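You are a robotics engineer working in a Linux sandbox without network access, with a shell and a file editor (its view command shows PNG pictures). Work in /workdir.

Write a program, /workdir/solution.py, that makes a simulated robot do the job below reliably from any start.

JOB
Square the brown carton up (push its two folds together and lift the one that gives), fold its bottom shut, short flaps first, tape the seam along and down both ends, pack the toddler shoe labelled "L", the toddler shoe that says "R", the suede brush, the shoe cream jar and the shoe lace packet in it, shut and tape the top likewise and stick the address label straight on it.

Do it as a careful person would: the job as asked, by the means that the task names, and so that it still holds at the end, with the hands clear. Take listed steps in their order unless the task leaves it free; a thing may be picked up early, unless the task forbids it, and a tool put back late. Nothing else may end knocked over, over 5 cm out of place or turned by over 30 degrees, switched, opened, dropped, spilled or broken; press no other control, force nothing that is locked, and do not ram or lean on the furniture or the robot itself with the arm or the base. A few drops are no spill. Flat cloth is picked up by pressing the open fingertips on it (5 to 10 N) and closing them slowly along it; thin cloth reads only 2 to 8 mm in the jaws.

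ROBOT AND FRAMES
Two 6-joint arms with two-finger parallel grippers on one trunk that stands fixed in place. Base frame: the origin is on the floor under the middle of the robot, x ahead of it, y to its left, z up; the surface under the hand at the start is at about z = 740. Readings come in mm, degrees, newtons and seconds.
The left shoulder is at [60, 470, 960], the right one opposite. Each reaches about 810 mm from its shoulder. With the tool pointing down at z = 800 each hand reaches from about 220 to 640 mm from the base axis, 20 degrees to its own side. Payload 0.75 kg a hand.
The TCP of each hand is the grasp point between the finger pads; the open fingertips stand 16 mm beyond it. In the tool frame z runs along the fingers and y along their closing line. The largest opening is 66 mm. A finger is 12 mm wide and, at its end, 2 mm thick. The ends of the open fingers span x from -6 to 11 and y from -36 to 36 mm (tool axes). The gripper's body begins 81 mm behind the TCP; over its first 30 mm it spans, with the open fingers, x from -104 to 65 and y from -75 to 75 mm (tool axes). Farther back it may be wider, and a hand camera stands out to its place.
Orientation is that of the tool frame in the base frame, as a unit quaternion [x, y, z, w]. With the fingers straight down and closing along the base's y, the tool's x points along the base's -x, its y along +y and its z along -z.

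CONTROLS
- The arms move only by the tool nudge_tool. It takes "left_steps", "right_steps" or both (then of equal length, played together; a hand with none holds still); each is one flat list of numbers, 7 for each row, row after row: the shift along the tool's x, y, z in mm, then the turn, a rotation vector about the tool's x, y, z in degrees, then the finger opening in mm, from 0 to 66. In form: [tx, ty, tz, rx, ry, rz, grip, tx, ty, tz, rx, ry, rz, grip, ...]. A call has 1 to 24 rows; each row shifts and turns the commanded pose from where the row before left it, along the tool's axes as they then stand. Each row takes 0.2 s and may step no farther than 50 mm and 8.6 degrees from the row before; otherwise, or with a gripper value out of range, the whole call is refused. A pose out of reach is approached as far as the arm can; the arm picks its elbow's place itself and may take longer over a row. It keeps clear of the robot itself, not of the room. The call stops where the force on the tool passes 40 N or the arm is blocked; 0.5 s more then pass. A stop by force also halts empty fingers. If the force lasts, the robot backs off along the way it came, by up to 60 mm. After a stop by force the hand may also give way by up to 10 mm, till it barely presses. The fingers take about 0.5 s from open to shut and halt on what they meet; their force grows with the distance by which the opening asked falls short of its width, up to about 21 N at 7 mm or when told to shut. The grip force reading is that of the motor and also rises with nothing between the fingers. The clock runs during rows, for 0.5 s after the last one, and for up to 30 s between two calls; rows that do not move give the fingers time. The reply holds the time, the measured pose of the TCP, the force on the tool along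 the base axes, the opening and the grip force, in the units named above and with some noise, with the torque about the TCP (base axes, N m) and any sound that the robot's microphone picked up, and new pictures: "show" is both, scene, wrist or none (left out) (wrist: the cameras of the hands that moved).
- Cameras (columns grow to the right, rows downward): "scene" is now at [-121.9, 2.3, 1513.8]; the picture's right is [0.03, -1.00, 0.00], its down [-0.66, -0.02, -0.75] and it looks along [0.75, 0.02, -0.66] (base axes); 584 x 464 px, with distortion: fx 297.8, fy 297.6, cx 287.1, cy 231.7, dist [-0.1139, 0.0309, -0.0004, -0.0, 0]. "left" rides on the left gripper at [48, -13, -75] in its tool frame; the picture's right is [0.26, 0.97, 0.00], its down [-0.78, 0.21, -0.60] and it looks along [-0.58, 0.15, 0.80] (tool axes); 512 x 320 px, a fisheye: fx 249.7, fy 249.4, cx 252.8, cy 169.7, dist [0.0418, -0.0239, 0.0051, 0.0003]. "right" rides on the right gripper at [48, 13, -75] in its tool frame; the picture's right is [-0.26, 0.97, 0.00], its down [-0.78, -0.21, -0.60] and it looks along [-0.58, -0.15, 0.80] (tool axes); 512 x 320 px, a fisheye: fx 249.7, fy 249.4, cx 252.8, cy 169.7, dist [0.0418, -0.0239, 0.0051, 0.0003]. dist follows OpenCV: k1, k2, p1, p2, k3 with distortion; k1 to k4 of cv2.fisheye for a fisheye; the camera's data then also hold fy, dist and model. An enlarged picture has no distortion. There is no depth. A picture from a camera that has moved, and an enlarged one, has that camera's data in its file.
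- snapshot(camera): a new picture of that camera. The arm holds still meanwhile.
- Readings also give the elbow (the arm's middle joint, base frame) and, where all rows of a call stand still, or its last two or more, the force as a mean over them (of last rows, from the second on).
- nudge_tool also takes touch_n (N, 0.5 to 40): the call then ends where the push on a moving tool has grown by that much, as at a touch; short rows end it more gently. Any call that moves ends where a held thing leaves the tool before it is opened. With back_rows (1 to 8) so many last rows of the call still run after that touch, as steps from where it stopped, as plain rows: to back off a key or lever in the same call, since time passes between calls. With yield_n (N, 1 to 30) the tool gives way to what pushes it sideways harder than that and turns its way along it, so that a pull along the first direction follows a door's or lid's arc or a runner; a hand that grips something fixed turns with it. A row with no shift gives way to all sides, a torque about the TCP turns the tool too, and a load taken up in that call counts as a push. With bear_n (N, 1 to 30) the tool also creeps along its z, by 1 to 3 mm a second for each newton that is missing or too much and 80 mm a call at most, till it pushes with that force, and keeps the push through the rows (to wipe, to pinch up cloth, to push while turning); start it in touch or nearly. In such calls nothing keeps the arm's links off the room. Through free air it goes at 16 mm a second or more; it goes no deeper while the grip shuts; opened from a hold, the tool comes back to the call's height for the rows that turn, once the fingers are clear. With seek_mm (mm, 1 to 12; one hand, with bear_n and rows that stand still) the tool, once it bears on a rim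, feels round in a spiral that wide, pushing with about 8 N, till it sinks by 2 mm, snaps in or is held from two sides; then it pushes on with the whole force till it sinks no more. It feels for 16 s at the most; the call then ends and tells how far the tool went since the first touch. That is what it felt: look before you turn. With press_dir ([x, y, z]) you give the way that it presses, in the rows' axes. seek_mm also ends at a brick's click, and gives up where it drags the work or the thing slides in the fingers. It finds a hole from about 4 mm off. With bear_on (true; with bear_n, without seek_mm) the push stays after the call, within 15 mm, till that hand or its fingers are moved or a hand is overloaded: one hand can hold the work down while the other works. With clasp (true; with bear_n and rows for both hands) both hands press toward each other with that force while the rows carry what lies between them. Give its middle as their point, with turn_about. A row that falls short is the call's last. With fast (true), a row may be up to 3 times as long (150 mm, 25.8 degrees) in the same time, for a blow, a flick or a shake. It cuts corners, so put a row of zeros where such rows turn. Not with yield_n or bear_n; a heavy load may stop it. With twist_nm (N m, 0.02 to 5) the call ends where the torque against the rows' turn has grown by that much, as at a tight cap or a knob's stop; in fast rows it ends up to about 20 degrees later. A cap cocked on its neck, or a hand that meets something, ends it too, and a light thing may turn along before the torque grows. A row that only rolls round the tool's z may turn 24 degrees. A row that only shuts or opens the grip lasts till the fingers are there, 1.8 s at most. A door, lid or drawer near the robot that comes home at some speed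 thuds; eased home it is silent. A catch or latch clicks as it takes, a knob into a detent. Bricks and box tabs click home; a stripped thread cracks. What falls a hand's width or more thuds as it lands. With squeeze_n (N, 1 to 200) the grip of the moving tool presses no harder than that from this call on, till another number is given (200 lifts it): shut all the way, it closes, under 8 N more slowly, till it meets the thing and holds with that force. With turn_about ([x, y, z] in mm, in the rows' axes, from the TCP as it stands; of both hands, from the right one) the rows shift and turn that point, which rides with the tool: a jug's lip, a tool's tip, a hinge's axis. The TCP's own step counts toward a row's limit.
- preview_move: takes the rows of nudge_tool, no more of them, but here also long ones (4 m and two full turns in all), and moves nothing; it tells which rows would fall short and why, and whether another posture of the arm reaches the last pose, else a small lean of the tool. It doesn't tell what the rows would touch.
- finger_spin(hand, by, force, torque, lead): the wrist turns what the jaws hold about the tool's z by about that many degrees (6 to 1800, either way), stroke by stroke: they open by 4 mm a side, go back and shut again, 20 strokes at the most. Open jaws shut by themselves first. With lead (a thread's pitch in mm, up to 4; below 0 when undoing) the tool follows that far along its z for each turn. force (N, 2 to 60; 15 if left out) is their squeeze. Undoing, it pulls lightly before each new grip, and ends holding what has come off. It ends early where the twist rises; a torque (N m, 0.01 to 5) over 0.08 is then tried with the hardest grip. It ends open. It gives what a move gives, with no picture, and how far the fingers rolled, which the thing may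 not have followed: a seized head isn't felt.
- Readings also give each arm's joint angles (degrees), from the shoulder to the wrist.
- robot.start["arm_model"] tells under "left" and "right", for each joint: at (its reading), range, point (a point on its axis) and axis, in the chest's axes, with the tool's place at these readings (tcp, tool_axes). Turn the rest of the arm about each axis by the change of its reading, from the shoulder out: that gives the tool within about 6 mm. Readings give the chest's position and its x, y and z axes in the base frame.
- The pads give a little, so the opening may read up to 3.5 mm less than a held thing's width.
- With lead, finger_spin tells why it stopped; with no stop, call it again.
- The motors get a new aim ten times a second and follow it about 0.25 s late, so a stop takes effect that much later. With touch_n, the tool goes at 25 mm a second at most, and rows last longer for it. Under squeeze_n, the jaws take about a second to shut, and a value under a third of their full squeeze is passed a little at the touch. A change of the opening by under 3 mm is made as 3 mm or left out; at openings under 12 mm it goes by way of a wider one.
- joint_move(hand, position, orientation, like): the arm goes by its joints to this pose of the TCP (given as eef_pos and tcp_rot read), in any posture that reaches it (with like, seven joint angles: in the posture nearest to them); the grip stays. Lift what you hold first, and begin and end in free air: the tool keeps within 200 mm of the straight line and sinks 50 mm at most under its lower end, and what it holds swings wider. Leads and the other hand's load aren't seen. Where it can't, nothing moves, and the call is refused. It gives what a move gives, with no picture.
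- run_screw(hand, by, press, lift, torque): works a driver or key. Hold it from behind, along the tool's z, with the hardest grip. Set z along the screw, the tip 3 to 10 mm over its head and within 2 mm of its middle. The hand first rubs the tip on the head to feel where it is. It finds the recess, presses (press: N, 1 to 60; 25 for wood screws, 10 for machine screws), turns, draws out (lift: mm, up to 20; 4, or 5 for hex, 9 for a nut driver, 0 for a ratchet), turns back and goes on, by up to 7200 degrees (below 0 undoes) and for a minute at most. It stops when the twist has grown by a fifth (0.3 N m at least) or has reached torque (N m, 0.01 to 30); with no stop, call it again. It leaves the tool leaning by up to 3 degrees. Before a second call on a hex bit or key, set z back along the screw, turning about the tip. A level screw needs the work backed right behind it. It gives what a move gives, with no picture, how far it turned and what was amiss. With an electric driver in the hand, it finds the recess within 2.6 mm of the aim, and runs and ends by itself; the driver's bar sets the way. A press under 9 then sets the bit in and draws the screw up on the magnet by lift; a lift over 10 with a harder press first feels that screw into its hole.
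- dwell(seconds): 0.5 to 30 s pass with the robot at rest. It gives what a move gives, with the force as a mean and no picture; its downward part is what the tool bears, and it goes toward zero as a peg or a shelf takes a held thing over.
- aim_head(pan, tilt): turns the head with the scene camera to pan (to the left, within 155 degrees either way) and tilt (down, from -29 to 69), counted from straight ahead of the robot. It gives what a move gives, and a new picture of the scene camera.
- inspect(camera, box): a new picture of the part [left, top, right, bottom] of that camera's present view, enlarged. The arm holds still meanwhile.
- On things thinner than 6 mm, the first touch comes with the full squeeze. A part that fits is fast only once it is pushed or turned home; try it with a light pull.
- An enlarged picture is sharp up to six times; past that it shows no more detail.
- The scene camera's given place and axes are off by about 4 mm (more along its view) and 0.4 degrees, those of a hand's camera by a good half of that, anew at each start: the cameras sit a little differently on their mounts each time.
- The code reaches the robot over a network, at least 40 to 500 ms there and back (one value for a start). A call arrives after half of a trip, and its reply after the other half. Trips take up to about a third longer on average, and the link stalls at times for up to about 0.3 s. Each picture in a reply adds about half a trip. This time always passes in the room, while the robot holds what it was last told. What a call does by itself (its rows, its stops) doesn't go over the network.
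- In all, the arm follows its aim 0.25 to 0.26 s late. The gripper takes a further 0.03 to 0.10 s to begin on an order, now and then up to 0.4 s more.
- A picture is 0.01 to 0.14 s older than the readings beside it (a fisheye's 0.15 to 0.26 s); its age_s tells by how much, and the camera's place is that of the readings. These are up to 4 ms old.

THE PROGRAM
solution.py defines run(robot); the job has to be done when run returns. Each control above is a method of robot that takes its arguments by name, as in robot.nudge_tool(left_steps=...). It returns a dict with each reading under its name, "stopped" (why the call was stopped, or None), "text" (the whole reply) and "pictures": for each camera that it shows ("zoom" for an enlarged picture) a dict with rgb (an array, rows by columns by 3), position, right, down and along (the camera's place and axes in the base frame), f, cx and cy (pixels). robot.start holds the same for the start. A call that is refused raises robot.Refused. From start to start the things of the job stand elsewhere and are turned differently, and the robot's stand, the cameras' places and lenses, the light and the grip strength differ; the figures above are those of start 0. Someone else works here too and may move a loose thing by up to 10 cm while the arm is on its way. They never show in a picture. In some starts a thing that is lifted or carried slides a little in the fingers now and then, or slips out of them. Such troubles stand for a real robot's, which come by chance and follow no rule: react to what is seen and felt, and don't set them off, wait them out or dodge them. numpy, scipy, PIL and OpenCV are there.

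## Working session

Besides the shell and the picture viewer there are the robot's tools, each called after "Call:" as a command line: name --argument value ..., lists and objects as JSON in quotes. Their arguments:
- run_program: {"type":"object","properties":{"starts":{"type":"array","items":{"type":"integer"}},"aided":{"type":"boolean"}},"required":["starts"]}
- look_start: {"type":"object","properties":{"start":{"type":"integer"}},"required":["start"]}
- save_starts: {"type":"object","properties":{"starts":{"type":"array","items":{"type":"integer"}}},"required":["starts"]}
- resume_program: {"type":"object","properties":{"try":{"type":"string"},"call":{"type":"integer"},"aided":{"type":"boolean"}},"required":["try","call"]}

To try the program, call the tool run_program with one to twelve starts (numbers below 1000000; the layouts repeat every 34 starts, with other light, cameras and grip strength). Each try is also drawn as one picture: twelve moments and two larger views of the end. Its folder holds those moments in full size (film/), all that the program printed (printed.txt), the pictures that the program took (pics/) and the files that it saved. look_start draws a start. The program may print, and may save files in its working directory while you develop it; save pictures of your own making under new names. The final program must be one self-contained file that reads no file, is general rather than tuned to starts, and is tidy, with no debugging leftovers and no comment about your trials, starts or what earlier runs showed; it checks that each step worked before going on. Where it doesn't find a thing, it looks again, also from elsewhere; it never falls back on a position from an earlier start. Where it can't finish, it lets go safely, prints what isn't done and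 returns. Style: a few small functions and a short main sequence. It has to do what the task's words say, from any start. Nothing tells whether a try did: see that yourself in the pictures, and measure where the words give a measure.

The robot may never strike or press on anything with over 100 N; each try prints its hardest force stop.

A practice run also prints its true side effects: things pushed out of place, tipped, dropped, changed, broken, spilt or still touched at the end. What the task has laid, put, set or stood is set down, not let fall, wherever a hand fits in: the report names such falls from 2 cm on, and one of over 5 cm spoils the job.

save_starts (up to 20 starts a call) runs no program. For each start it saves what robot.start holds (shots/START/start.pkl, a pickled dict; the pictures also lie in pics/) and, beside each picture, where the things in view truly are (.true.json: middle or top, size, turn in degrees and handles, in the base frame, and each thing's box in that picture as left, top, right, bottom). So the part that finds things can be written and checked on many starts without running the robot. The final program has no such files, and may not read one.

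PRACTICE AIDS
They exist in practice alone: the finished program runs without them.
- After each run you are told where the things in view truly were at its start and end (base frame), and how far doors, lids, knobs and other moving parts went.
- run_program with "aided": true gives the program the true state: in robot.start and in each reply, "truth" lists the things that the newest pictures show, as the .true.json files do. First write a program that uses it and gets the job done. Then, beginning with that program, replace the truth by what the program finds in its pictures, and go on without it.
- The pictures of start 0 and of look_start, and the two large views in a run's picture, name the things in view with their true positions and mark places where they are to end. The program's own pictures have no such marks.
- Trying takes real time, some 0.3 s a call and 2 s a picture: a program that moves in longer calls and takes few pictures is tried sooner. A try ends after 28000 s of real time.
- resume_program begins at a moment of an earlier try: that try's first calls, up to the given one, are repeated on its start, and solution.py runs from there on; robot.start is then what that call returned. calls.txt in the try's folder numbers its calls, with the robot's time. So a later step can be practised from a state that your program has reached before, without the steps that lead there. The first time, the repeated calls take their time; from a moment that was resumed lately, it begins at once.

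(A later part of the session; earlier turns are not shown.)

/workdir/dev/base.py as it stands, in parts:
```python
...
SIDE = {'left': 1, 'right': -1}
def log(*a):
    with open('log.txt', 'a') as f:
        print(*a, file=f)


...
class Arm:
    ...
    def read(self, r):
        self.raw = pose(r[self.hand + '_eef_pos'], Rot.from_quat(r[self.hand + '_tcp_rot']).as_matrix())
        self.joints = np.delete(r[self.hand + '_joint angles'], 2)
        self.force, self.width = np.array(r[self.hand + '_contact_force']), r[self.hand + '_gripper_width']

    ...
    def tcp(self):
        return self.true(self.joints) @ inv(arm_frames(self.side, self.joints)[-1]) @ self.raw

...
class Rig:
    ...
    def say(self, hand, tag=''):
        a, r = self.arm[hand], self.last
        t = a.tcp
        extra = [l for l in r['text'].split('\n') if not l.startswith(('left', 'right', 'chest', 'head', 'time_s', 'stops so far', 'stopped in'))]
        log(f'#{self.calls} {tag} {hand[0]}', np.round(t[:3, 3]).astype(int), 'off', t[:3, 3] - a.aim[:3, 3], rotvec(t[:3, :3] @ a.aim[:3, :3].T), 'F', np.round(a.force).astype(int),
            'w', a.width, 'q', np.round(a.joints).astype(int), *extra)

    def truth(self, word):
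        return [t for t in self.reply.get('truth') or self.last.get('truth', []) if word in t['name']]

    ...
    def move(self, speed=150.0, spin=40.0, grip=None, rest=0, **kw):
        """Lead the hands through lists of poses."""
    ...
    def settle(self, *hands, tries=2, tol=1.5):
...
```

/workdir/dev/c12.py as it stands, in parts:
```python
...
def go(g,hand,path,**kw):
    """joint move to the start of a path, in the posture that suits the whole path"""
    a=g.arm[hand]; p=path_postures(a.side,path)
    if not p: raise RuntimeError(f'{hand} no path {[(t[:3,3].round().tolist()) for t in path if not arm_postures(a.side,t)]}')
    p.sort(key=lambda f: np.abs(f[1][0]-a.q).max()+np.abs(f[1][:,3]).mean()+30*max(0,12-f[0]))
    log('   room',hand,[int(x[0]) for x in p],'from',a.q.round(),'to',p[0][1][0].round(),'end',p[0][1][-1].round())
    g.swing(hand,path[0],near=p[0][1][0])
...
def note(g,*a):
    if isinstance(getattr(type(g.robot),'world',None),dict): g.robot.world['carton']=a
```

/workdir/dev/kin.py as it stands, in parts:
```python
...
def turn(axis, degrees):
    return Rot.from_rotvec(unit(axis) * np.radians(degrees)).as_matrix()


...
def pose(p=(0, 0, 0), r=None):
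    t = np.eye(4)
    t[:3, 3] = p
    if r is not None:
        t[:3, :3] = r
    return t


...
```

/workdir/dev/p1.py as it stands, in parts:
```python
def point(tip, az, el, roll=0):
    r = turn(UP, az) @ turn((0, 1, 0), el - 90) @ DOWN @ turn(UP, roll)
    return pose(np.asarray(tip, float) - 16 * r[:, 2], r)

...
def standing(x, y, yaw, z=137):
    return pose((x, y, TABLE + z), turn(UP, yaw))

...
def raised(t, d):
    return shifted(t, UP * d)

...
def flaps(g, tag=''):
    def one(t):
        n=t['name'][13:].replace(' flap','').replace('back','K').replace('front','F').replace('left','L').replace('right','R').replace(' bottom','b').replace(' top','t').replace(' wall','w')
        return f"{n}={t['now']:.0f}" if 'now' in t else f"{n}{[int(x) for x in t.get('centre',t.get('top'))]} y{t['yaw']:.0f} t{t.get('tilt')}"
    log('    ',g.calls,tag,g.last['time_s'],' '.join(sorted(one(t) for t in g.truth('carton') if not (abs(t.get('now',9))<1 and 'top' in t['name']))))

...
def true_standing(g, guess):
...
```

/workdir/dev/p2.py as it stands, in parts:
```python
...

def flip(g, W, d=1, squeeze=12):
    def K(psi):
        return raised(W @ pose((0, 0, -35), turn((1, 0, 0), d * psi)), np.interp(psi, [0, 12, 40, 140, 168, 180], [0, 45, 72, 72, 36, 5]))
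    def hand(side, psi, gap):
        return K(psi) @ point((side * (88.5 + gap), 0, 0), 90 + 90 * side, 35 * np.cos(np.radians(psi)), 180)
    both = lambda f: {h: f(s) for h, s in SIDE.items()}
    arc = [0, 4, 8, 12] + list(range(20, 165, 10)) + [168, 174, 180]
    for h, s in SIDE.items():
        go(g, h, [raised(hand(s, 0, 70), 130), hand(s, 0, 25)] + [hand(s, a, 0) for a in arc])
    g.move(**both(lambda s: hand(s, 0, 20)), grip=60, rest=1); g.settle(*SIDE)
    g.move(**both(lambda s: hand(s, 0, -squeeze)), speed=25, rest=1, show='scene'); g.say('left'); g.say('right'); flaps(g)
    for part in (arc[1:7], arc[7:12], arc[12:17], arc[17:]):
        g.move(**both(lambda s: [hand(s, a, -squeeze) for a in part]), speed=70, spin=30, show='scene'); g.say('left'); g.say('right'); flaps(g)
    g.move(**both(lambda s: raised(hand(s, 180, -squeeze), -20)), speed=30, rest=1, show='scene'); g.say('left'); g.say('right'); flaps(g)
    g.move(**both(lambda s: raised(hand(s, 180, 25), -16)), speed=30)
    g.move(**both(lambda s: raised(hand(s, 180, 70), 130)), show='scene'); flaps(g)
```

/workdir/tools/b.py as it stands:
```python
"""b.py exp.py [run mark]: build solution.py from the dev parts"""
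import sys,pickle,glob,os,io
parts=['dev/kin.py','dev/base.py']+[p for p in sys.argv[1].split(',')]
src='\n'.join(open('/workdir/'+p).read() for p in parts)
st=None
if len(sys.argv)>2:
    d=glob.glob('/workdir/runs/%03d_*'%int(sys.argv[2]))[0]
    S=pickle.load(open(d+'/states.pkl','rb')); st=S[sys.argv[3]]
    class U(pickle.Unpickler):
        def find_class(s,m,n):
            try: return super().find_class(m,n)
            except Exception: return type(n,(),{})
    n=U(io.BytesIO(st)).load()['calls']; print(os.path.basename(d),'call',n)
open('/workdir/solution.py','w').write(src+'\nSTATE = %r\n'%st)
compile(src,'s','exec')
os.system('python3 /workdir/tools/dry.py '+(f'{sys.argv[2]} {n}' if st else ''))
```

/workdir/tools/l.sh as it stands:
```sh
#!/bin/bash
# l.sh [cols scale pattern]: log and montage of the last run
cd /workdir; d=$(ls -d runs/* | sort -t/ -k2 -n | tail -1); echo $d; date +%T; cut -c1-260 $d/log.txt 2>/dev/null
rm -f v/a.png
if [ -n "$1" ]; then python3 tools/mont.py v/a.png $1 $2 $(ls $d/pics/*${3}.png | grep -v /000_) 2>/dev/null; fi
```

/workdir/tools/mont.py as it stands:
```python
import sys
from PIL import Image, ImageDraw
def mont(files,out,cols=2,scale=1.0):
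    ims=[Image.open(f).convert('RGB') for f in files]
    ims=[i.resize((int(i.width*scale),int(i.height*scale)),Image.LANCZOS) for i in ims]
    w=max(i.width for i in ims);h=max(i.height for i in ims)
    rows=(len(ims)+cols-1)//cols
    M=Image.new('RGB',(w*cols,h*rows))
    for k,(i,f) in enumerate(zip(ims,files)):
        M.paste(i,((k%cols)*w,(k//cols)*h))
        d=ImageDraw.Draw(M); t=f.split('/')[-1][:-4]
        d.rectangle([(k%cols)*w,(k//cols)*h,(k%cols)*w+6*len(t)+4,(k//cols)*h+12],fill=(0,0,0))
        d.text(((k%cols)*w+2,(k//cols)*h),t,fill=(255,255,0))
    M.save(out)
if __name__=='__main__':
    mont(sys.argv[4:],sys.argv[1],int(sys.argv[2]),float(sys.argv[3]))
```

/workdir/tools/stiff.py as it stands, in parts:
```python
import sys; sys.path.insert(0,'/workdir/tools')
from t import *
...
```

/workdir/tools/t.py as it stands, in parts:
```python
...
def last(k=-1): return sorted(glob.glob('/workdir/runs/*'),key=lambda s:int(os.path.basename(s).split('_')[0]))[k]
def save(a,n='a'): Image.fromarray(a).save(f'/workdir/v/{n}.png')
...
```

View /workdir/v/a.png

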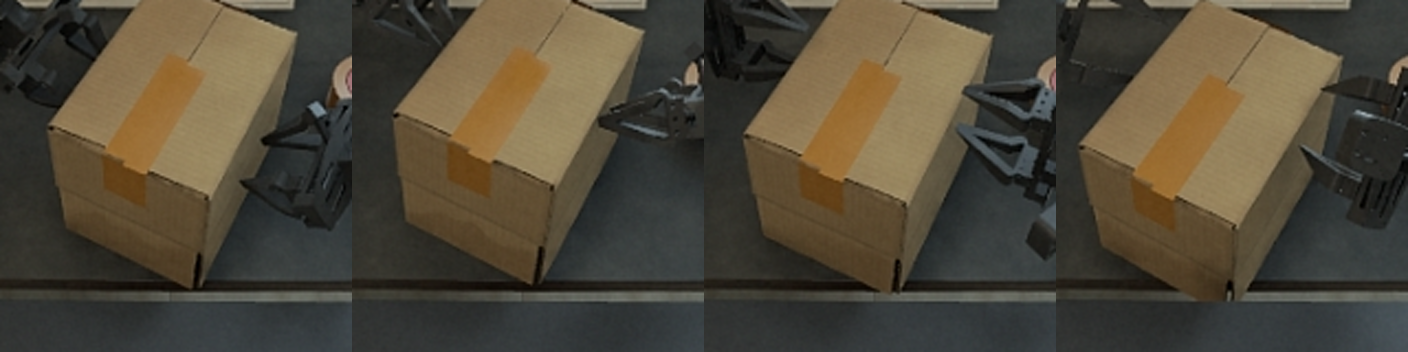

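```bash
cd /workdir && cat > dev/m.py <<'E'
def main(g):
    W = true_standing(g, standing(379, -30, 64)); note(g, W, {k: 90 for k in ('+x', '-x', '+y', '-y')})
    both = lambda f: {h: f(s) for h, s in SIDE.items()}
    def hand(side, el, gap, z=0):
        return W @ point((side * (88.5 + gap), 0, -25 + z), 90 + 90 * side, el, 180)
    for h, s in SIDE.items():
        go(g, h, [raised(hand(s, 35, 70), 130), hand(s, 35, 25), hand(s, 10, 25)])
    for el in (35, 24, 12):
        g.move(**both(lambda s: hand(s, el, 20)), grip=60, rest=1); g.settle(*SIDE)
        g.move(**both(lambda s: hand(s, el, -10)), speed=25, rest=1, show='scene'); g.say('left'); g.say('right'); flaps(g)
        g.move(**both(lambda s: hand(s, el, -10, 30)), speed=50, rest=1, show='scene'); g.say('left'); g.say('right'); flaps(g)
        g.move(**both(lambda s: hand(s, el, -10, -3)), speed=50, rest=1)
        g.move(**both(lambda s: hand(s, el, 20)), speed=40, rest=1)
        W = true_standing(g, W)
E
python3 tools/b.py $(cat P),dev/m.py 49 back; cut -c1-170 runs/019_start12/log.txt | tail -22
```

```text
DRY FAIL RuntimeError('right out of reach [ 324.8 -142.1  856.9] [  39.4   23.4  143.7  -23.9  -59.4 -175.1]') [(631, 'g.move(**both(lambda s: hand(s, el, 20)), grip=60, rest=1); g.settle(*SIDE)'), (324, 'goal = {h: self.arm[h].lead(s[h]) for h in paths}')]
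room left [15, 15] from [  25.   29.   72. -122.  -86.  -97.] to [  23.   33.   70. -125.  -84. -103.] end [  24.   55.   76.  -99.  -85. -130.] room right [-2, -1] from [  33.   -6.  137.  -44.   23. -113.] to [  39.  -18.  140. -106.  -21.  -89.] end [  40.   30.  145.  -25.  -76. -178.]
049_start12 call 155
#42  l [439 223 857] off [ 7.  10.3 -5.6] [0.6 0.6 1.7] F [ 2 10 -7] w 65.8 q [ 24  25 138 -32 -61 -55]
#42  r [485 -26 870] off [ 22.1 -19.3   7. ] [ 0.8  1.2 -3.5] F [  5 -11  -2] w 66.0 q [ 38  40  98 -39 -37 -37]
     [('left ', [450, 209, 828], 62.7), ('right', [498, -13, 914], 62.7), ('back ', [476, 90, 957], 117.3)]
#43  l [436 221 871] off [ 4.3  8.1 -6.7] [1.  0.6 1.2] F [ 4  7 -8] w 65.8 q [ 24  22 139 -32 -58 -53]
#43  r [481 -21 885] off [ 17.4 -13.8   7.7] [ 1.1  0.6 -2.8] F [ 8 -5 -2] w 66.0 q [ 38  38  99 -40 -36 -36]
     [('left ', [445, 208, 828], 58.9), ('right', [493, -7, 930], 58.9), ('back ', [471, 93, 965], 121.1)]
#44  l [431 214 887] off [-0.9  1.4 -5.3] [0.4 0.8 0.2] F [ 3  0 -9] w 66.0 q [ 25  19 139 -34 -56 -51]
#44  r [465 -10 892] off [ 1.7 -2.7 -0.5] [-0.   0.7 -0.6] F [ 6  2 -6] w 65.5 q [ 40  36  99 -43 -35 -34]
     [('left ', [437, 204, 828], 50.6), ('right', [502, 10, 959], 50.6), ('back ', [472, 99, 979], 129.4)]
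#45  l [409 147 908] off [-2.8  4.4 -8. ] [0.6 1.  0.2] F [ 0  2 -6] w 66.0 q [ 37  16 135 -27 -48 -50]
#45  r [426 -81 909] off [-1.2 -1.8 -7.6] [-0.9  1.  -0. ] F [ 6  4 -5] w 65.5 q [ 37  24 119 -36 -39 -42]
     [('right', [494, -48, 927], 40.0), ('left ', [439, 163, 822], 40.0), ('back ', [475, 25, 954], 140.0)]
#46  l [391  71 938] off [-1.  -0.1 -1.8] [ 0.3  0.1 -0.2] F [-4  6  1] w 65.8 q [ 47  16 126 -22 -39 -51]
#46  r [ 393 -153  931] off [ 0.6 -1.5 -8.9] [-0.7  0.9  0. ] F [ 5  3 -4] w 65.5 q [ 32  11 135 -35 -43 -45]
     [('right', [460, -115, 927], 40.4), ('left ', [422, 100, 822], 40.4), ('back ', [447, -40, 954], 139.6)]
#47  l [410  72 930] off [-1.8  1.  -8.3] [ 0.8  0.8 -0.1] F [-7  4  0] w 65.8 q [  38   19  108 -102  -38   57]
#47  r [ 410 -152  929] off [-1.6 -1.  -9. ] [-0.6  0.7  0.1] F [-4  0  0] w 65.5 q [ 25  14 116 -98 -42  47]
     [('back ', [457, -2, 896], 130.9), ('right', [473, -72, 835], 49.1), ('left ', [415, 163, 815], 49.1)]
#48  l [423  72 916] off [-2.   1.1 -7.1] [ 0.8  0.6 -0.1] F [-8  5  1] w 65.8 q [  30   35   86 -115  -70  104]
#48  r [ 422 -151  916] off [-3.1 -0.4 -6.8] [-0.6  0.6  0.4] F [-8 -2  1] w 65.5 q [  19   30   94 -113  -72   94]
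     [('back ', [460, -23, 859], 138.3), ('left ', [416, 156, 802], 41.7), ('right', [474, -80, 799], 41.7)]
== mark end call 50 t 95.3
```

Call:
resume_program --try "049_start12" --call 155 --aided true

```text
start 12: the program crashed; ended at 360 s after 19 calls; force stops 0; side effects: none; picture: runs/050_start12/film.png
truly, at the start (base frame, mm): brown carton middle [441.0, 100.0, 742.0], turned -90.0 degrees; toddler shoe middle [371.0, 385.0, 762.0], turned 0.0 degrees; brown carton inside top [396.0, 100.0, 828.0], turned -90.0 degrees; toddler shoe middle [669.0, 396.0, 762.0], turned -71.0 degrees; suede brush middle [504.0, 267.0, 754.0], turned -34.0 degrees; shoe cream jar middle [558.0, 453.0, 759.0], turned -73.0 degrees; shoe lace packet middle [606.0, 263.0, 751.0], turned -88.0 degrees; address label middle [511.0, -450.0, 815.0], turned -90.0 degrees; brown carton back bottom flap middle [347.0, -70.0, 752.0], turned to 0.0 degrees (shut 90.0, open 0.0); brown carton back wall middle [441.0, -70.0, 752.0], turned to 178.0 degrees (shut 90.0, open 0.0); brown carton front bottom flap middle [347.0, 100.0, 742.0], turned to 0.0 degrees (shut 90.0, open 0.0); brown carton back top flap middle [535.0, -70.0, 752.0], turned to 0.0 degrees (shut 90.0, open 0.0); brown carton left bottom flap middle [351.0, 135.0, 749.0], turned to 0.0 degrees (shut 90.0, open 0.0); brown carton left wall middle [441.0, 135.0, 749.0], turned to 2.0 degrees (shut 90.0, open 0.0); red tape gun middle [455.0, -298.0, 769.0], turned 5.0 degrees; brown carton front top flap middle [535.0, 100.0, 742.0], turned to 0.0 degrees (shut 90.0, open 0.0)
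truly, at the end (base frame, mm): brown carton middle [347.0, -106.0, 876.0], turned -26.0 degrees; toddler shoe middle [371.0, 385.0, 762.0], turned 0.0 degrees; brown carton inside top [384.0, -28.0, 921.0], turned -26.0 degrees; toddler shoe middle [669.0, 396.0, 762.0], turned -71.0 degrees; suede brush middle [504.0, 268.0, 754.0], turned -34.0 degrees; shoe cream jar middle [558.0, 453.0, 759.0], turned -73.0 degrees; shoe lace packet middle [610.0, 263.0, 751.0], turned -82.0 degrees; address label middle [511.0, -450.0, 815.0], turned -90.0 degrees; brown carton back wall middle [427.0, 48.0, 876.0], turned to 92.3 degrees (shut 90.0, open 0.0); brown carton back top flap middle [427.0, 47.0, 783.0], turned to 0.9 degrees (shut 90.0, open 0.0); brown carton front top flap middle [347.0, -106.0, 783.0], turned to 0.0 degrees (shut 90.0, open 0.0); brown carton front bottom flap middle [365.0, -67.0, 927.0], turned to 89.6 degrees (shut 90.0, open 0.0); brown carton back bottom flap middle [409.0, 9.0, 927.0], turned to 89.8 degrees (shut 90.0, open 0.0); brown carton left bottom flap middle [315.0, 3.0, 923.0], turned to 89.7 degrees (shut 90.0, open 0.0); brown carton right bottom flap middle [459.0, -62.0, 923.0], turned to 89.7 degrees (shut 90.0, open 0.0); brown carton left wall middle [277.0, 24.0, 876.0], turned to 87.7 degrees (shut 90.0, open 0.0)
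truly, parts that move: brown carton back bottom flap turns from 90 (shut) to 0 (open) degrees: 0 at the start, 0 to 89.9 on the way, 89.8 at the end; brown carton back wall turns from 90 (shut) to 0 (open) degrees: 178 at the start, 92.3 to 178 on the way, 92.3 at the end; brown carton front bottom flap turns from 90 (shut) to 0 (open) degrees: 0 at the start, 0 to 89.6 on the way, 89.6 at the end; brown carton back top flap turns from 90 (shut) to 0 (open) degrees: 0 at the start, 0 to 1.7 on the way, 0.9 at the end; brown carton left bottom flap turns from 90 (shut) to 0 (open) degrees: 0 at the start, 0 to 89.7 on the way, 89.7 at the end; brown carton left wall turns from 90 (shut) to 0 (open) degrees: 2 at the start, 2 to 87.7 on the way, 87.7 at the end; brown carton front top flap turns from 90 (shut) to 0 (open) degrees: 0 at the start, -1.2 to 0.5 on the way, 0 at the end; brown carton right bottom flap turns from 90 (shut) to 0 (open) degrees: 89.7 at the start, 89.7 to 89.7 on the way, 89.7 at the end
Traceback (most recent call last):
  File "solution.py", line 391, in run
    main(g)
    ~~~~^^^
  File "solution.py", line 631, in main
    g.move(**both(lambda s: hand(s, el, 20)), grip=60, rest=1); g.settle(*SIDE)
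    ~~~~~~^^^^^^^^^^^^^^^^^^^^^^^^^^^^^^^^^^^^^^^^^^^^^^^^^^^^
  File "solution.py", line 324, in move
    goal = {h: self.arm[h].lead(s[h]) for h in paths}
               ~~~~~~~~~~~~~~~~^^^^^^
  File "solution.py", line 241, in lead
    raise RuntimeError(f'{self.hand} out of reach {t[:3,3]} {q}')
RuntimeError: right out of reach [ 329.6 -139.6  855.3] [  38.6   28.8  142.6  -23.3  -69.4 -177.3]
```

```bash
cd /workdir && tools/l.sh | sed 's/Fb=90//;s/Kb=90//;s/Lb=90//;s/Rb=90//'
```

```text
runs/050_start12
00:11:45
     156  330.0   Kw=92   [341, -108, 876] y-26 t90 inside[379, -31, 921] y-26 tNone
   room left [15, 15] from [  25.   29.   72. -122.  -86.  -97.] to [  23.   33.   70. -125.  -84. -103.] end [  24.   55.   76.  -99.  -85. -130.]
   room right [-2, -1] from [  33.   -6.  137.  -44.   23. -113.] to [  39.  -18.  140. -106.  -21.  -89.] end [  40.   30.  145.  -25.  -76. -178.]
#162  l [434  66 858] off [15.  14.5 -2.7] [ 0.5 -1.2  1.1] F [ 0 17  2] w 59.5 q [  32   44   79 -121  -70 -114]
#162  r [ 335 -123  851] off [-3.7 -9.7 -9.9] [-2.   0.2  0.1] F [-11 -19   2] w 59.8 q [  44   16  134  -34  -25 -160]
     162  339.9   Kt=1 Kw=92   Rw=88 [343, -105, 876] y-26 t90 inside[381, -27, 921] y-26 tNone
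#163  l [435  67 889] off [15.7 16.  -2.4] [ 0.3 -1.6  0.8] F [ 6 13 -5] w 59.5 q [  31   41   78 -123  -72 -111]
#163  r [ 336 -121  882] off [-3.  -7.7 -9.6] [-1.8  0.1  0.2] F [ -8 -15  -7] w 59.8 q [  44   11  133  -43  -21 -150]
     163  341.6   Kt=1 Kw=92   Rw=88 [344, -103, 876] y-26 t90 inside[382, -25, 921] y-26 tNone
     166  346.7   Kt=1 Kw=92  Lw=88  [342, -106, 876] y-26 t90 inside[380, -28, 921] y-26 tNone
#170  l [436  71 855] off [15.3 15.5 -3.5] [ 0.3 -0.4  1.9] F [ 2 17  2] w 59.8 q [  29   48   80 -110  -76 -122]
#170  r [ 338 -119  852] off [-1.5 -6.8 -6.8] [-1.2  0.5  0.1] F [-13 -21   5] w 59.8 q [  42   22  137  -25  -44 -171]
     170  352.8  Ft=-1  Kt=1 Kw=92   Rw=88 [346, -101, 876] y-26 t90 inside[384, -23, 921] y-26 tNone
#171  l [440  71 888] off [18.8 15.  -0.5] [ 0.2 -1.1  2. ] F [ 9 13 -5] w 59.5 q [  28   44   79 -111  -76 -119]
#171  r [ 339 -118  881] off [-0.5 -6.  -7.3] [-1.6  0.3 -0.1] F [ -4 -13  -8] w 59.8 q [  42   15  137  -28  -38 -167]
     171  354.6  Ft=-1  Kt=1 Kw=92   Rw=88 [352, -102, 898] y-26 t89 inside[398, -30, 944] y-26 tNone
     174  359.6   Kw=92  Lw=88  [347, -106, 876] y-26 t90 inside[384, -28, 921] y-26 tNone
== mark end call 174 t 359.6
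```

```bash
cd /workdir && python3 - <<'E'
s=open('dev/p2.py').read()
s=s[:s.index('def flip')]+'''def flip(g, W, d=1, squeeze=12, low=20):
    def K(psi):
        return raised(W @ pose((0, 0, -low), turn((1, 0, 0), d * psi)), np.interp(psi, [0, 12, 40, 140, 168, 180], [0, 45, 72, 72, 30, 2 * low - 83 + 18]))
    def hand(side, psi, gap):
        if side < 0:
            return pose(K(psi)[:3, 3], W[:3, :3]) @ point((-88.5 - gap, 0, 0), 0, 30)
        return K(psi) @ point((88.5 + gap, 0, 0), 180, np.interp(psi, [0, 90, 180], [17, 0, -32]), 180)
    both = lambda f: {h: f(s) for h, s in SIDE.items()}
    arc = [0, 4, 8, 12] + list(range(20, 165, 10)) + [168, 174, 180]
    for h, s in SIDE.items():
        go(g, h, [raised(hand(s, 0, 50), 130), hand(s, 0, 25)] + [hand(s, a, 0) for a in arc])
    g.move(**both(lambda s: hand(s, 0, 20)), grip={'left': 66, 'right': 0}, rest=1); g.settle(*SIDE)
    g.move(**both(lambda s: hand(s, 0, -squeeze)), speed=25, rest=1, show='scene'); g.say('left'); g.say('right'); flaps(g)
    for part in (arc[1:4], arc[4:7], arc[7:12], arc[12:17], arc[17:]):
        g.move(**both(lambda s: [hand(s, a, -squeeze) for a in part]), speed=70, spin=30, show='scene'); g.say('left'); g.say('right'); flaps(g)
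    g.move(**both(lambda s: raised(hand(s, 180, -squeeze), -22)), speed=30, rest=1, show='scene'); g.say('left'); g.say('right'); flaps(g)
    g.move(**both(lambda s: raised(hand(s, 180, 25), -18)), speed=30)
    g.move(**both(lambda s: raised(hand(s, 180, 60), 130)), show='scene'); flaps(g)
'''
open('dev/p2.py','w').write(s)
E
cat > dev/m.py <<'E'
def main(g):
    W = true_standing(g, standing(379, -30, 64)); note(g, W, {k: 90 for k in ('+x', '-x', '+y', '-y')})
    flip(g, W)
E
python3 tools/b.py $(cat P),dev/m.py 49 back
```

```text
dry ok
room left [13, -66] from [  25.   29.   72. -122.  -86.  -97.] to [  22.   37.   75. -107.  -87. -112.] end [  30.   48.   77. -115.  -69.   61.] room right [13, 6] from [  33.   -6.  137.  -44.   23. -113.] to [ 40. -15. 139. -84. -21.  71.] end [ 44.  21. 137. -28. -40.  11.]
049_start12 call 155
```

Call:
resume_program --try "049_start12" --call 155 --aided true

```text
start 12: the program ran to its end; ended at 362 s after 15 calls; force stops 1, the hardest at 40 N; side effects: none; picture: runs/051_start12/film.png
truly, at the start (base frame, mm): brown carton middle [441.0, 100.0, 742.0], turned -90.0 degrees; toddler shoe middle [371.0, 385.0, 762.0], turned 0.0 degrees; brown carton inside top [396.0, 100.0, 828.0], turned -90.0 degrees; toddler shoe middle [669.0, 396.0, 762.0], turned -71.0 degrees; suede brush middle [504.0, 267.0, 754.0], turned -34.0 degrees; shoe cream jar middle [558.0, 453.0, 759.0], turned -73.0 degrees; shoe lace packet middle [606.0, 263.0, 751.0], turned -88.0 degrees; address label middle [511.0, -450.0, 815.0], turned -90.0 degrees; brown carton back bottom flap middle [347.0, -70.0, 752.0], turned to 0.0 degrees (shut 90.0, open 0.0); brown carton back wall middle [441.0, -70.0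, 752.0], turned to 178.0 degrees (shut 90.0, open 0.0); brown carton front bottom flap middle [347.0, 100.0, 742.0], turned to 0.0 degrees (shut 90.0, open 0.0); brown carton back top flap middle [535.0, -70.0, 752.0], turned to 0.0 degrees (shut 90.0, open 0.0); brown carton left bottom flap middle [351.0, 135.0, 749.0], turned to 0.0 degrees (shut 90.0, open 0.0); brown carton left wall middle [441.0, 135.0, 749.0], turned to 2.0 degrees (shut 90.0, open 0.0); red tape gun middle [455.0, -298.0, 769.0], turned 5.0 degrees; brown carton front top flap middle [535.0, 100.0, 742.0], turned to 0.0 degrees (shut 90.0, open 0.0)
truly, at the end (base frame, mm): brown carton middle [382.0, -125.0, 793.0], turned 155.0 degrees; toddler shoe middle [371.0, 385.0, 762.0], turned 0.0 degrees; toddler shoe middle [669.0, 396.0, 762.0], turned -71.0 degrees; suede brush middle [504.0, 268.0, 754.0], turned -34.0 degrees; shoe cream jar middle [558.0, 453.0, 759.0], turned -73.0 degrees; shoe lace packet middle [610.0, 263.0, 751.0], turned -82.0 degrees; address label middle [511.0, -450.0, 815.0], turned -90.0 degrees; brown carton back top flap middle [449.0, 35.0, 886.0], turned to 1.4 degrees (shut 90.0, open 0.0); brown carton front top flap middle [382.0, -124.0, 887.0], turned to 1.3 degrees (shut 90.0, open 0.0); brown carton right top flap middle [305.0, 6.0, 883.0], turned to 0.2 degrees (shut 90.0, open 0.0); brown carton back wall middle [449.0, 35.0, 792.0], turned to 92.0 degrees (shut 90.0, open 0.0); brown carton left top flap middle [527.0, -96.0, 883.0], turned to -0.2 degrees (shut 90.0, open 0.0); brown carton right wall middle [305.0, 6.0, 793.0], turned to 88.0 degrees (shut 90.0, open 0.0); brown carton front bottom flap middle [400.0, -86.0, 742.0], turned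 to 89.7 degrees (shut 90.0, open 0.0); brown carton back bottom flap middle [431.0, -4.0, 742.0], turned to 89.7 degrees (shut 90.0, open 0.0); brown carton right bottom flap middle [345.0, -11.0, 746.0], turned to 89.7 degrees (shut 90.0, open 0.0)
truly, parts that move: brown carton back bottom flap turns from 90 (shut) to 0 (open) degrees: 0 at the start, 0 to 89.9 on the way, 89.7 at the end; brown carton back wall turns from 90 (shut) to 0 (open) degrees: 178 at the start, 92 to 178 on the way, 92 at the end; brown carton front bottom flap turns from 90 (shut) to 0 (open) degrees: 0 at the start, 0 to 89.7 on the way, 89.7 at the end; brown carton back top flap turns from 90 (shut) to 0 (open) degrees: 0 at the start, 0 to 1.7 on the way, 1.4 at the end; brown carton left bottom flap turns from 90 (shut) to 0 (open) degrees: 0 at the start, 0 to 89.7 on the way, 89.7 at the end; brown carton left wall turns from 90 (shut) to 0 (open) degrees: 2 at the start, 2 to 87.7 on the way, 87.7 at the end; brown carton front top flap turns from 90 (shut) to 0 (open) degrees: 0 at the start, 0 to 1.3 on the way, 1.3 at the end; brown carton right bottom flap turns from 90 (shut) to 0 (open) degrees: 89.7 at the start, 89.7 to 89.7 on the way, 89.7 at the end
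```

```bash
cd /workdir && tools/l.sh | sed 's/Fb=90//;s/Kb=90//;s/Lb=90//;s/Rb=90//'; cat > tools/crop.py <<'E'
"""crop.py x0 y0 x1 y1 scale cols [last n]: crops of the last run's scene pictures"""
import sys; sys.path.insert(0,'/workdir/tools')
from t import *
x0,y0,x1,y1=map(int,sys.argv[1:5]); k=float(sys.argv[5]); c=int(sys.argv[6])
fs=[f for f in sorted(glob.glob(last()+'/pics/*scene.png')) if '/000_' not in f]
if len(sys.argv)>7: fs=eval('fs['+sys.argv[7]+']')
I=[cv2.putText(cv2.resize(np.array(Image.open(f).convert('RGB'))[y0:y1,x0:x1],None,fx=k,fy=k,interpolation=cv2.INTER_CUBIC),os.path.basename(f)[:3],(2,12),0,.45,(255,255,0)) for f in fs]
I+=[I[0]*0]*(-len(I)%c)
save(np.vstack([np.hstack(I[i:i+c]) for i in range(0,len(I),c)]))
E
python3 tools/crop.py 190 160 400 340 1.5 4 1:
```

```text
runs/051_start12
00:14:30
     156  330.0   Kw=92   [341, -108, 876] y-26 t90 inside[379, -31, 921] y-26 tNone
   room left [13, -66] from [  25.   29.   72. -122.  -86.  -97.] to [  22.   37.   75. -107.  -87. -112.] end [  30.   48.   77. -115.  -69.   61.]
   room right [13, 6] from [  33.   -6.  137.  -44.   23. -113.] to [ 40. -15. 139. -84. -21.  71.] end [ 44.  21. 137. -28. -40.  11.]
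#162  l [433  64 862] off [13.4 12.4  0.4] [0.2 0.  1.2] F [-3 16  3] w 65.8 q [  28   50   78 -104  -80 -125]
#162  r [ 339 -123  858] off [ -0.6 -11.   -7.3] [-1.2  1.1 -1.1] F [-10 -18   2] w 0.0 q [ 43  17 136 -29 -33  16]
     162  341.7   Kw=92  Lw=88  [353, -111, 876] y-25 t90 inside[389, -33, 921] y-25 tNone
#163  l [435  64 908] off [14.5 12.8  1.9] [ 0.1 -0.6  1.5] F [ 4 10 -2] w 65.8 q [  28   47   75 -105  -85 -108]
#163  r [ 339 -120  900] off [ -0.5  -8.  -10.3] [-1.7  0.9 -0.6] F [ -6 -11  -9] w 0.0 q [ 43   9 134 -38 -25  26]
     163  343.8   Kw=92  Lw=88  [353, -109, 894] y-25 t80 inside[396, -43, 952] y-25 tNone
#164  l [435  64 928] off [14.  13.  -2.6] [ 0.5 -0.5  1.6] F [-3 14  2] w 65.8 q [  28   49   72 -101  -92  -79]
#164  r [ 338 -119  930] off [-1.5 -7.1 -6.7] [-1.2  0.8 -0.5] F [ -6 -12  -8] w 0.0 q [ 43   4 133 -48 -21  37]
     164  345.9   Kw=92  Lw=88  [353, -109, 922] y-24 t83 inside[418, -51, 967] y-24 tNone
#165  l [433  65 926] off [13.9 12.9 -3.1] [ 0.7 -0.4  1.7] F [15  6 -7] w 65.8 q [ 27  49  79 -91 -91 -36]
#165  r [ 338 -119  933] off [-1.1 -6.7 -3.5] [-0.9  0.4 -0.5] F [ -5 -12  -6] w 0.0 q [ 43   4 133 -48 -21  37]
     165  348.8   Kw=92  Lw=88  [364, -114, 927] y-5 t90 inside[444, -57, 928] y-5 tNone
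#166  l [431  67 929] off [14.7 14.3 -3.7] [ 0.5 -0.3  1.9] F [12  6 -6] w 65.8 q [ 29  36  93 -94 -72  13]
#166  r [ 339 -118  935] off [-0.6 -6.  -1.7] [-0.7  0.3 -0.5] F [-2 -9 -5] w 0.0 q [ 43   4 133 -48 -21  37]
     166  351.7   Kw=92  Lw=88  [369, -113, 912] y156 t90 inside[431, -47, 879] y156 tNone
#167 STOP stopped in row 10 (right hand): the force on the tool passed its limit at 40 N (the readin l [438  66 849] off [19.2 16.5  8.4] [-0.2 -0.5  2.3] F [-4  4  2] w 65.8 q [  30   46   79 -117  -71   63] heard: thud
#167 STOP stopped in row 10 (right hand): the force on the tool passed its limit at 40 N (the readin r [ 340 -117  849] off [ 1.  -4.4  8.8] [ 0.6 -0.3 -0.4] F [0 0 0] w 0.0 q [ 43  20 135 -26 -37  12] heard: thud
#167  l [438  66 849] off [0. 0. 0.] [0. 0. 0.] F [-4  4  2] w 65.8 q [  30   46   79 -117  -71   63] heard: thud
#167  r [ 340 -117  849] off [0. 0. 0.] [0. 0. 0.] F [0 0 0] w 0.0 q [ 43  20 135 -26 -37  12] heard: thud
     167  355.1  Ft=1  Kt=2 Kw=92   Rw=88 [384, -118, 793] y156 t90
#168  l [444  61 849] off [25.3 10.9 30.8] [-1.7 -2.   2.4] F [-4 24 19] w 66.0 q [  30   47   78 -116  -70   61]
#168  r [ 339 -118  817] off [-0.1 -6.2 -0.8] [-0.9  0.  -0.4] F [-11 -19   6] w 0.0 q [ 43  26 135 -23 -40   8]
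     168  357.6  Ft=1  Kt=2 Kw=92   Rw=88 [387, -122, 793] y156 t90
     170  362.0  Ft=1  Kt=1 Kw=92  Rw=88 [382, -125, 793] y155 t90
== mark end call 170 t 362.0
```

View /workdir/v/a.png

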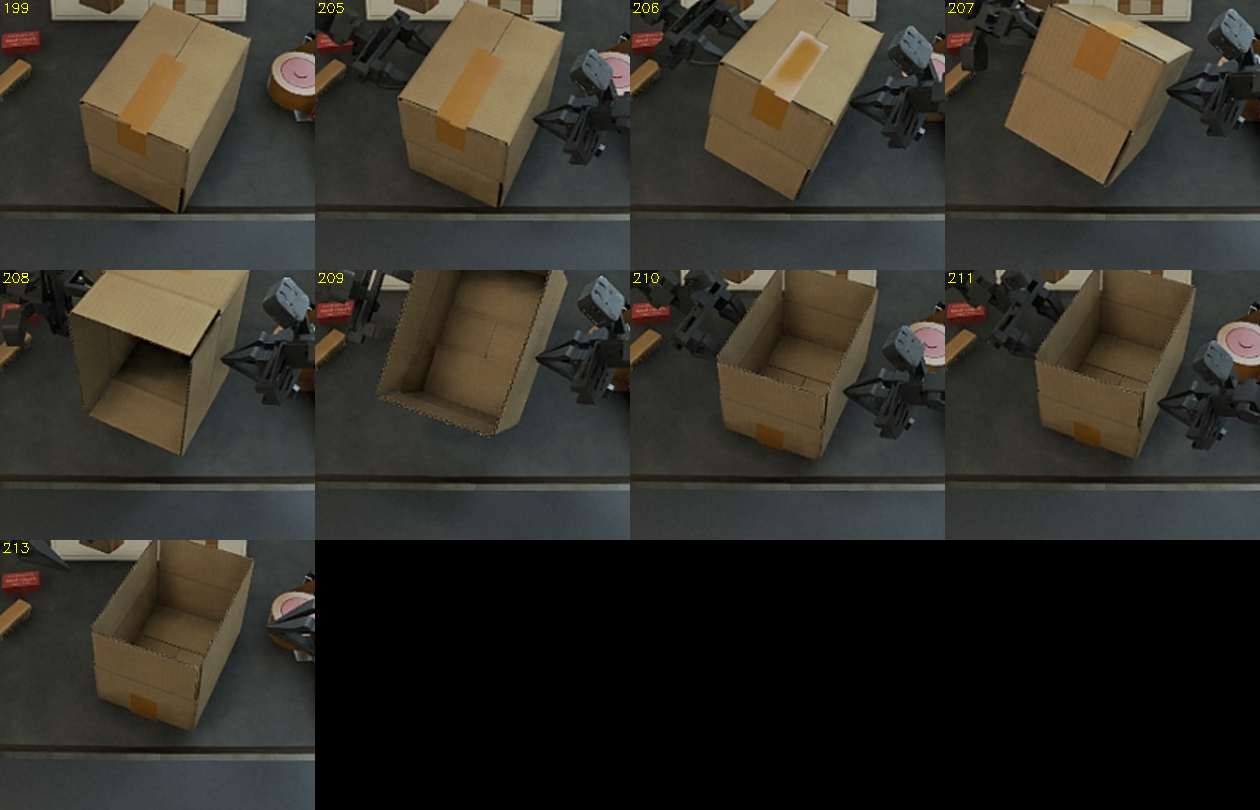

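```bash
cd /workdir
sed -i 's/def flip(g, W, d=1, squeeze=12, low=20)/def flip(g, W, d=1, squeeze=12, low=26)/; s/0, 0), 0, 30)$/0, 0), 0, 16)/; s/\[17, 0, -32\]/[16, 0, -16]/; s/\[0, 45, 72, 72, 30, 2 \* low - 83 + 18\]/[0, 45, 72, 72, 30, 2 * low - 83 + 18]/' dev/p2.py && python3 tools/b.py $(cat P),dev/m.py 49 back
```

```text
dry ok
room left [13, -56] from [  25.   29.   72. -122.  -86.  -97.] to [  22.   38.   75. -106.  -87. -113.] end [  28.   53.   77. -101.  -79.   51.] room right [30, 0] from [  33.   -6.  137.  -44.   23. -113.] to [ 37.  -9. 148. -43. -39.  28.] end [ 42.  29. 140. -23. -64.   4.]
049_start12 call 155
```

Call:
resume_program --try "049_start12" --call 155 --aided true

```text
start 12: the program ran to its end; ended at 360 s after 15 calls; force stops 0; side effects: none; picture: runs/052_start12/film.png
truly, at the start (base frame, mm): brown carton middle [441.0, 100.0, 742.0], turned -90.0 degrees; toddler shoe middle [371.0, 385.0, 762.0], turned 0.0 degrees; brown carton inside top [396.0, 100.0, 828.0], turned -90.0 degrees; toddler shoe middle [669.0, 396.0, 762.0], turned -71.0 degrees; suede brush middle [504.0, 267.0, 754.0], turned -34.0 degrees; shoe cream jar middle [558.0, 453.0, 759.0], turned -73.0 degrees; shoe lace packet middle [606.0, 263.0, 751.0], turned -88.0 degrees; address label middle [511.0, -450.0, 815.0], turned -90.0 degrees; brown carton back bottom flap middle [347.0, -70.0, 752.0], turned to 0.0 degrees (shut 90.0, open 0.0); brown carton back wall middle [441.0, -70.0, 752.0], turned to 178.0 degrees (shut 90.0, open 0.0); brown carton front bottom flap middle [347.0, 100.0, 742.0], turned to 0.0 degrees (shut 90.0, open 0.0); brown carton back top flap middle [535.0, -70.0, 752.0], turned to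 0.0 degrees (shut 90.0, open 0.0); brown carton left bottom flap middle [351.0, 135.0, 749.0], turned to 0.0 degrees (shut 90.0, open 0.0); brown carton left wall middle [441.0, 135.0, 749.0], turned to 2.0 degrees (shut 90.0, open 0.0); red tape gun middle [455.0, -298.0, 769.0], turned 5.0 degrees; brown carton front top flap middle [535.0, 100.0, 742.0], turned to 0.0 degrees (shut 90.0, open 0.0)
truly, at the end (base frame, mm): brown carton middle [353.0, -112.0, 794.0], turned 156.0 degrees; toddler shoe middle [371.0, 385.0, 762.0], turned 0.0 degrees; brown carton inside top [389.0, -34.0, 748.0], turned 156.0 degrees; toddler shoe middle [669.0, 396.0, 762.0], turned -71.0 degrees; suede brush middle [504.0, 268.0, 754.0], turned -34.0 degrees; shoe cream jar middle [558.0, 453.0, 759.0], turned -73.0 degrees; shoe lace packet middle [610.0, 263.0, 751.0], turned -82.0 degrees; address label middle [511.0, -450.0, 815.0], turned -90.0 degrees; brown carton back top flap middle [418.0, 48.0, 886.0], turned to 1.1 degrees (shut 90.0, open 0.0); brown carton front top flap middle [353.0, -113.0, 887.0], turned to -1.1 degrees (shut 90.0, open 0.0); brown carton back wall middle [419.0, 48.0, 792.0], turned to 92.2 degrees (shut 90.0, open 0.0); brown carton right top flap middle [275.0, 19.0, 883.0], turned to -0.0 degrees (shut 90.0, open 0.0); brown carton left top flap middle [497.0, -82.0, 883.0], turned to 0.0 degrees (shut 90.0, open 0.0); brown carton back bottom flap middle [401.0, 9.0, 742.0], turned to 89.7 degrees (shut 90.0, open 0.0); brown carton front bottom flap middle [371.0, -73.0, 742.0], turned to 89.6 degrees (shut 90.0, open 0.0); brown carton right wall middle [275.0, 18.0, 793.0], turned to 87.8 degrees (shut 90.0, open 0.0)
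truly, parts that move: brown carton back bottom flap turns from 90 (shut) to 0 (open) degrees: 0 at the start, 0 to 89.9 on the way, 89.7 at the end; brown carton back wall turns from 90 (shut) to 0 (open) degrees: 178 at the start, 92.2 to 178 on the way, 92.2 at the end; brown carton front bottom flap turns from 90 (shut) to 0 (open) degrees: 0 at the start, 0 to 89.6 on the way, 89.6 at the end; brown carton back top flap turns from 90 (shut) to 0 (open) degrees: 0 at the start, 0 to 3.4 on the way, 1.1 at the end; brown carton left bottom flap turns from 90 (shut) to 0 (open) degrees: 0 at the start, 0 to 89.7 on the way, 89.7 at the end; brown carton left wall turns from 90 (shut) to 0 (open) degrees: 2 at the start, 2 to 87.7 on the way, 87.7 at the end; brown carton front top flap turns from 90 (shut) to 0 (open) degrees: 0 at the start, -2.4 to 0.5 on the way, -1.1 at the end; brown carton right bottom flap turns from 90 (shut) to 0 (open) degrees: 89.7 at the start, 89.7 to 89.7 on the way, 89.7 at the end
```

```bash
cd /workdir && tools/l.sh | sed 's/Fb=90//;s/Kb=90//;s/Lb=90//;s/Rb=90//' | cut -c1-150
```

```text
runs/052_start12
00:16:25
     156  330.0   Kw=92   [341, -108, 876] y-26 t90 inside[379, -31, 921] y-26 tNone
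   room left [13, -56] from [  25.   29.   72. -122.  -86.  -97.] to [  22.   38.   75. -106.  -87. -113.] end [  28.   53.   77. -101.  -79.   51.]
   room right [30, 0] from [  33.   -6.  137.  -44.   23. -113.] to [ 37.  -9. 148. -43. -39.  28.] end [ 42.  29. 140. -23. -64.   4.]
#162  l [432  67 854] off [12.7 15.2 -1.4] [ 0.2 -0.3  1.1] F [ 3 20  7] w 66.0 q [  28   51   79 -103  -81 -127]
#162  r [ 340 -123  854] off [ 1.1 -9.1 -1. ] [-0.5  0.6 -1.2] F [-13 -24  12] w 0.0 q [ 41  26 139 -21 -59   5]
     162  341.0  Ft=-2  Kt=3 Kw=92  Lw=88  [347, -107, 876] y-26 t90 inside[385, -29, 921] y-26 tNone
#163  l [434  64 901] off [13.7 12.4  1. ] [ 0.4 -0.9  1.6] F [ 4 11 -2] w 65.8 q [  28   48   76 -104  -85 -110]
#163  r [ 336 -122  892] off [-2.2 -8.1 -8.6] [-1.4  1.2 -0.6] F [ -1  -8 -10] w 0.0 q [ 41  17 140 -24 -50  10]
     163  343.1  Ft=-1  Kt=1 Kw=92  Lw=88  [354, -112, 899] y-24 t82 inside[395, -44, 955] y-24 tNone
#164  l [434  63 924] off [12.9 11.8 -1.3] [ 0.6 -0.5  1.5] F [-3 13  3] w 65.8 q [  28   50   72 -100  -92  -80]
#164  r [ 335 -120  917] off [ -3.9  -6.4 -10.2] [-1.7  1.2 -0.4] F [ -7 -11  -9] w 0.0 q [ 42  12 140 -26 -45  13]
     164  345.2  Ft=-1  Kt=1 Kw=92  Lw=88  [353, -112, 923] y-24 t83 inside[418, -55, 969] y-24 tNone
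#165  l [432  65 920] off [12.2 12.8 -3.3] [ 0.7 -0.4  1.7] F [15  6 -6] w 65.8 q [ 27  49  80 -91 -90 -37]
#165  r [ 335 -119  919] off [-3.3 -5.6 -8. ] [-1.5  0.9 -0.3] F [ -5 -10  -6] w 0.0 q [ 42  11 139 -26 -45  13]
     165  348.1  Ft=-1  Kt=1 Kw=92  Lw=88  [370, -118, 922] y-15 t90 inside[449, -62, 924] y-15 tNone
#166  l [432  66 922] off [13.8 13.6 -3.2] [ 0.7 -0.1  1.8] F [13  7 -6] w 65.8 q [ 28  43  87 -92 -82  12]
#166  r [ 336 -119  921] off [-2.8 -5.3 -6.6] [-1.4  0.8 -0.3] F [-4 -9 -6] w 0.0 q [ 42  11 139 -26 -45  13]
     166  351.1  Ft=-1  Kt=1 Kw=92   Rw=88 [375, -117, 899] y155 t89 inside[438, -49, 867] y155 tNone
#167  l [433  66 840] off [13.7 14.4 -2.2] [ 0.6 -0.5  1.8] F [-3 14  2] w 66.0 q [  28   52   79 -103  -79   52]
#167  r [ 336 -119  838] off [-2.2 -5.9 -4.6] [-0.8  1.  -0.2] F [ -9 -13   6] w 0.0 q [ 42  30 138 -21 -61   4]
     167  354.0  Ft=-1  Kt=1 Kw=92   Rw=88 [360, -108, 797] y156 t86 inside[398, -27, 758] y156 tNone
#168  l [437  69 825] off [17.3 17.8  4.5] [ 0.7 -0.2  2. ] F [-6 24 12] w 65.8 q [  28   55   77 -103  -80   51]
#168  r [ 341 -116  826] off [ 1.9 -2.8  5.7] [ 0.8 -0.3 -0.2] F [-12 -19  17] w 0.0 q [ 41  34 136 -21 -65   3]
     168  355.9  Ft=-1  Kt=1 Kw=92   Rw=88 [361, -106, 792] y156 t90 inside[397, -26, 748] y156 tNone
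     170  360.2  Ft=-1  Kt=1 Kw=92 Rw=88 [353, -112, 794] y156 t90 inside[389, -34, 748] y156 tNone
== mark end call 170 t 360.2
```

```bash
cd /workdir && cat > dev/m.py <<'E'
def main(g):
    W = true_standing(g, standing(379, -30, 64)); note(g, W, {k: 90 for k in ('+x', '-x', '+y', '-y')})
    both = lambda f: {h: f(s) for h, s in SIDE.items()}
    def hand(side, el, gap, z=0):
        return W @ point((side * (88.5 + gap), 0, -10 + z), 90 + 90 * side, el if side < 0 else 16, 180 if side > 0 else 0)
    for h, s in SIDE.items():
        go(g, h, [raised(hand(s, 16, 50), 130), hand(s, 16, 25)])
    def z():
        c = g.truth('brown carton'); c = [t for t in c if t['name'] == 'brown carton'][0]
        return round(c['centre'][2] - g.R.tcp[2, 3]), c['centre'][2], c['tilt'], round(g.R.force @ W[:3, 0])
    for el, w, sq in ((16, 0, 12), (16, 0, 12), (16, 20, 12), (4, 0, 12), (16, 0, 24), (-8, 20, 12)):
        g.move(**both(lambda s: hand(s, el, 15)), grip={'left': 66, 'right': w}, rest=1); g.settle(*SIDE)
        g.move(**both(lambda s: hand(s, el, -sq)), speed=25, rest=1, show='scene'); a = z()
        g.move(**both(lambda s: hand(s, el, -sq, 35)), speed=60, rest=1, show='scene'); b = z()
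        g.move(**both(lambda s: hand(s, el, -sq, 35)), rest=12, show='scene'); c = z()
        log(el, w, sq, a, b, c)
        g.move(**both(lambda s: [hand(s, el, -sq, 0), hand(s, el, 15)]), speed=50, rest=1)
        W = true_standing(g, W)
E
python3 tools/b.py $(cat P),dev/m.py 49 back
```

```text
dry ok
room left [17, 20] from [  25.   29.   72. -122.  -86.  -97.] to [  22.   37.   74. -106.  -88. -111.] end [  25.   50.   78. -104.  -81. -126.] room right [31, 1] from [  33.   -6.  137.  -44.   23. -113.] to [ 37. -12. 146. -47. -36.  33.] end [ 40.  21. 146. -26. -62.   6.]
049_start12 call 155
```

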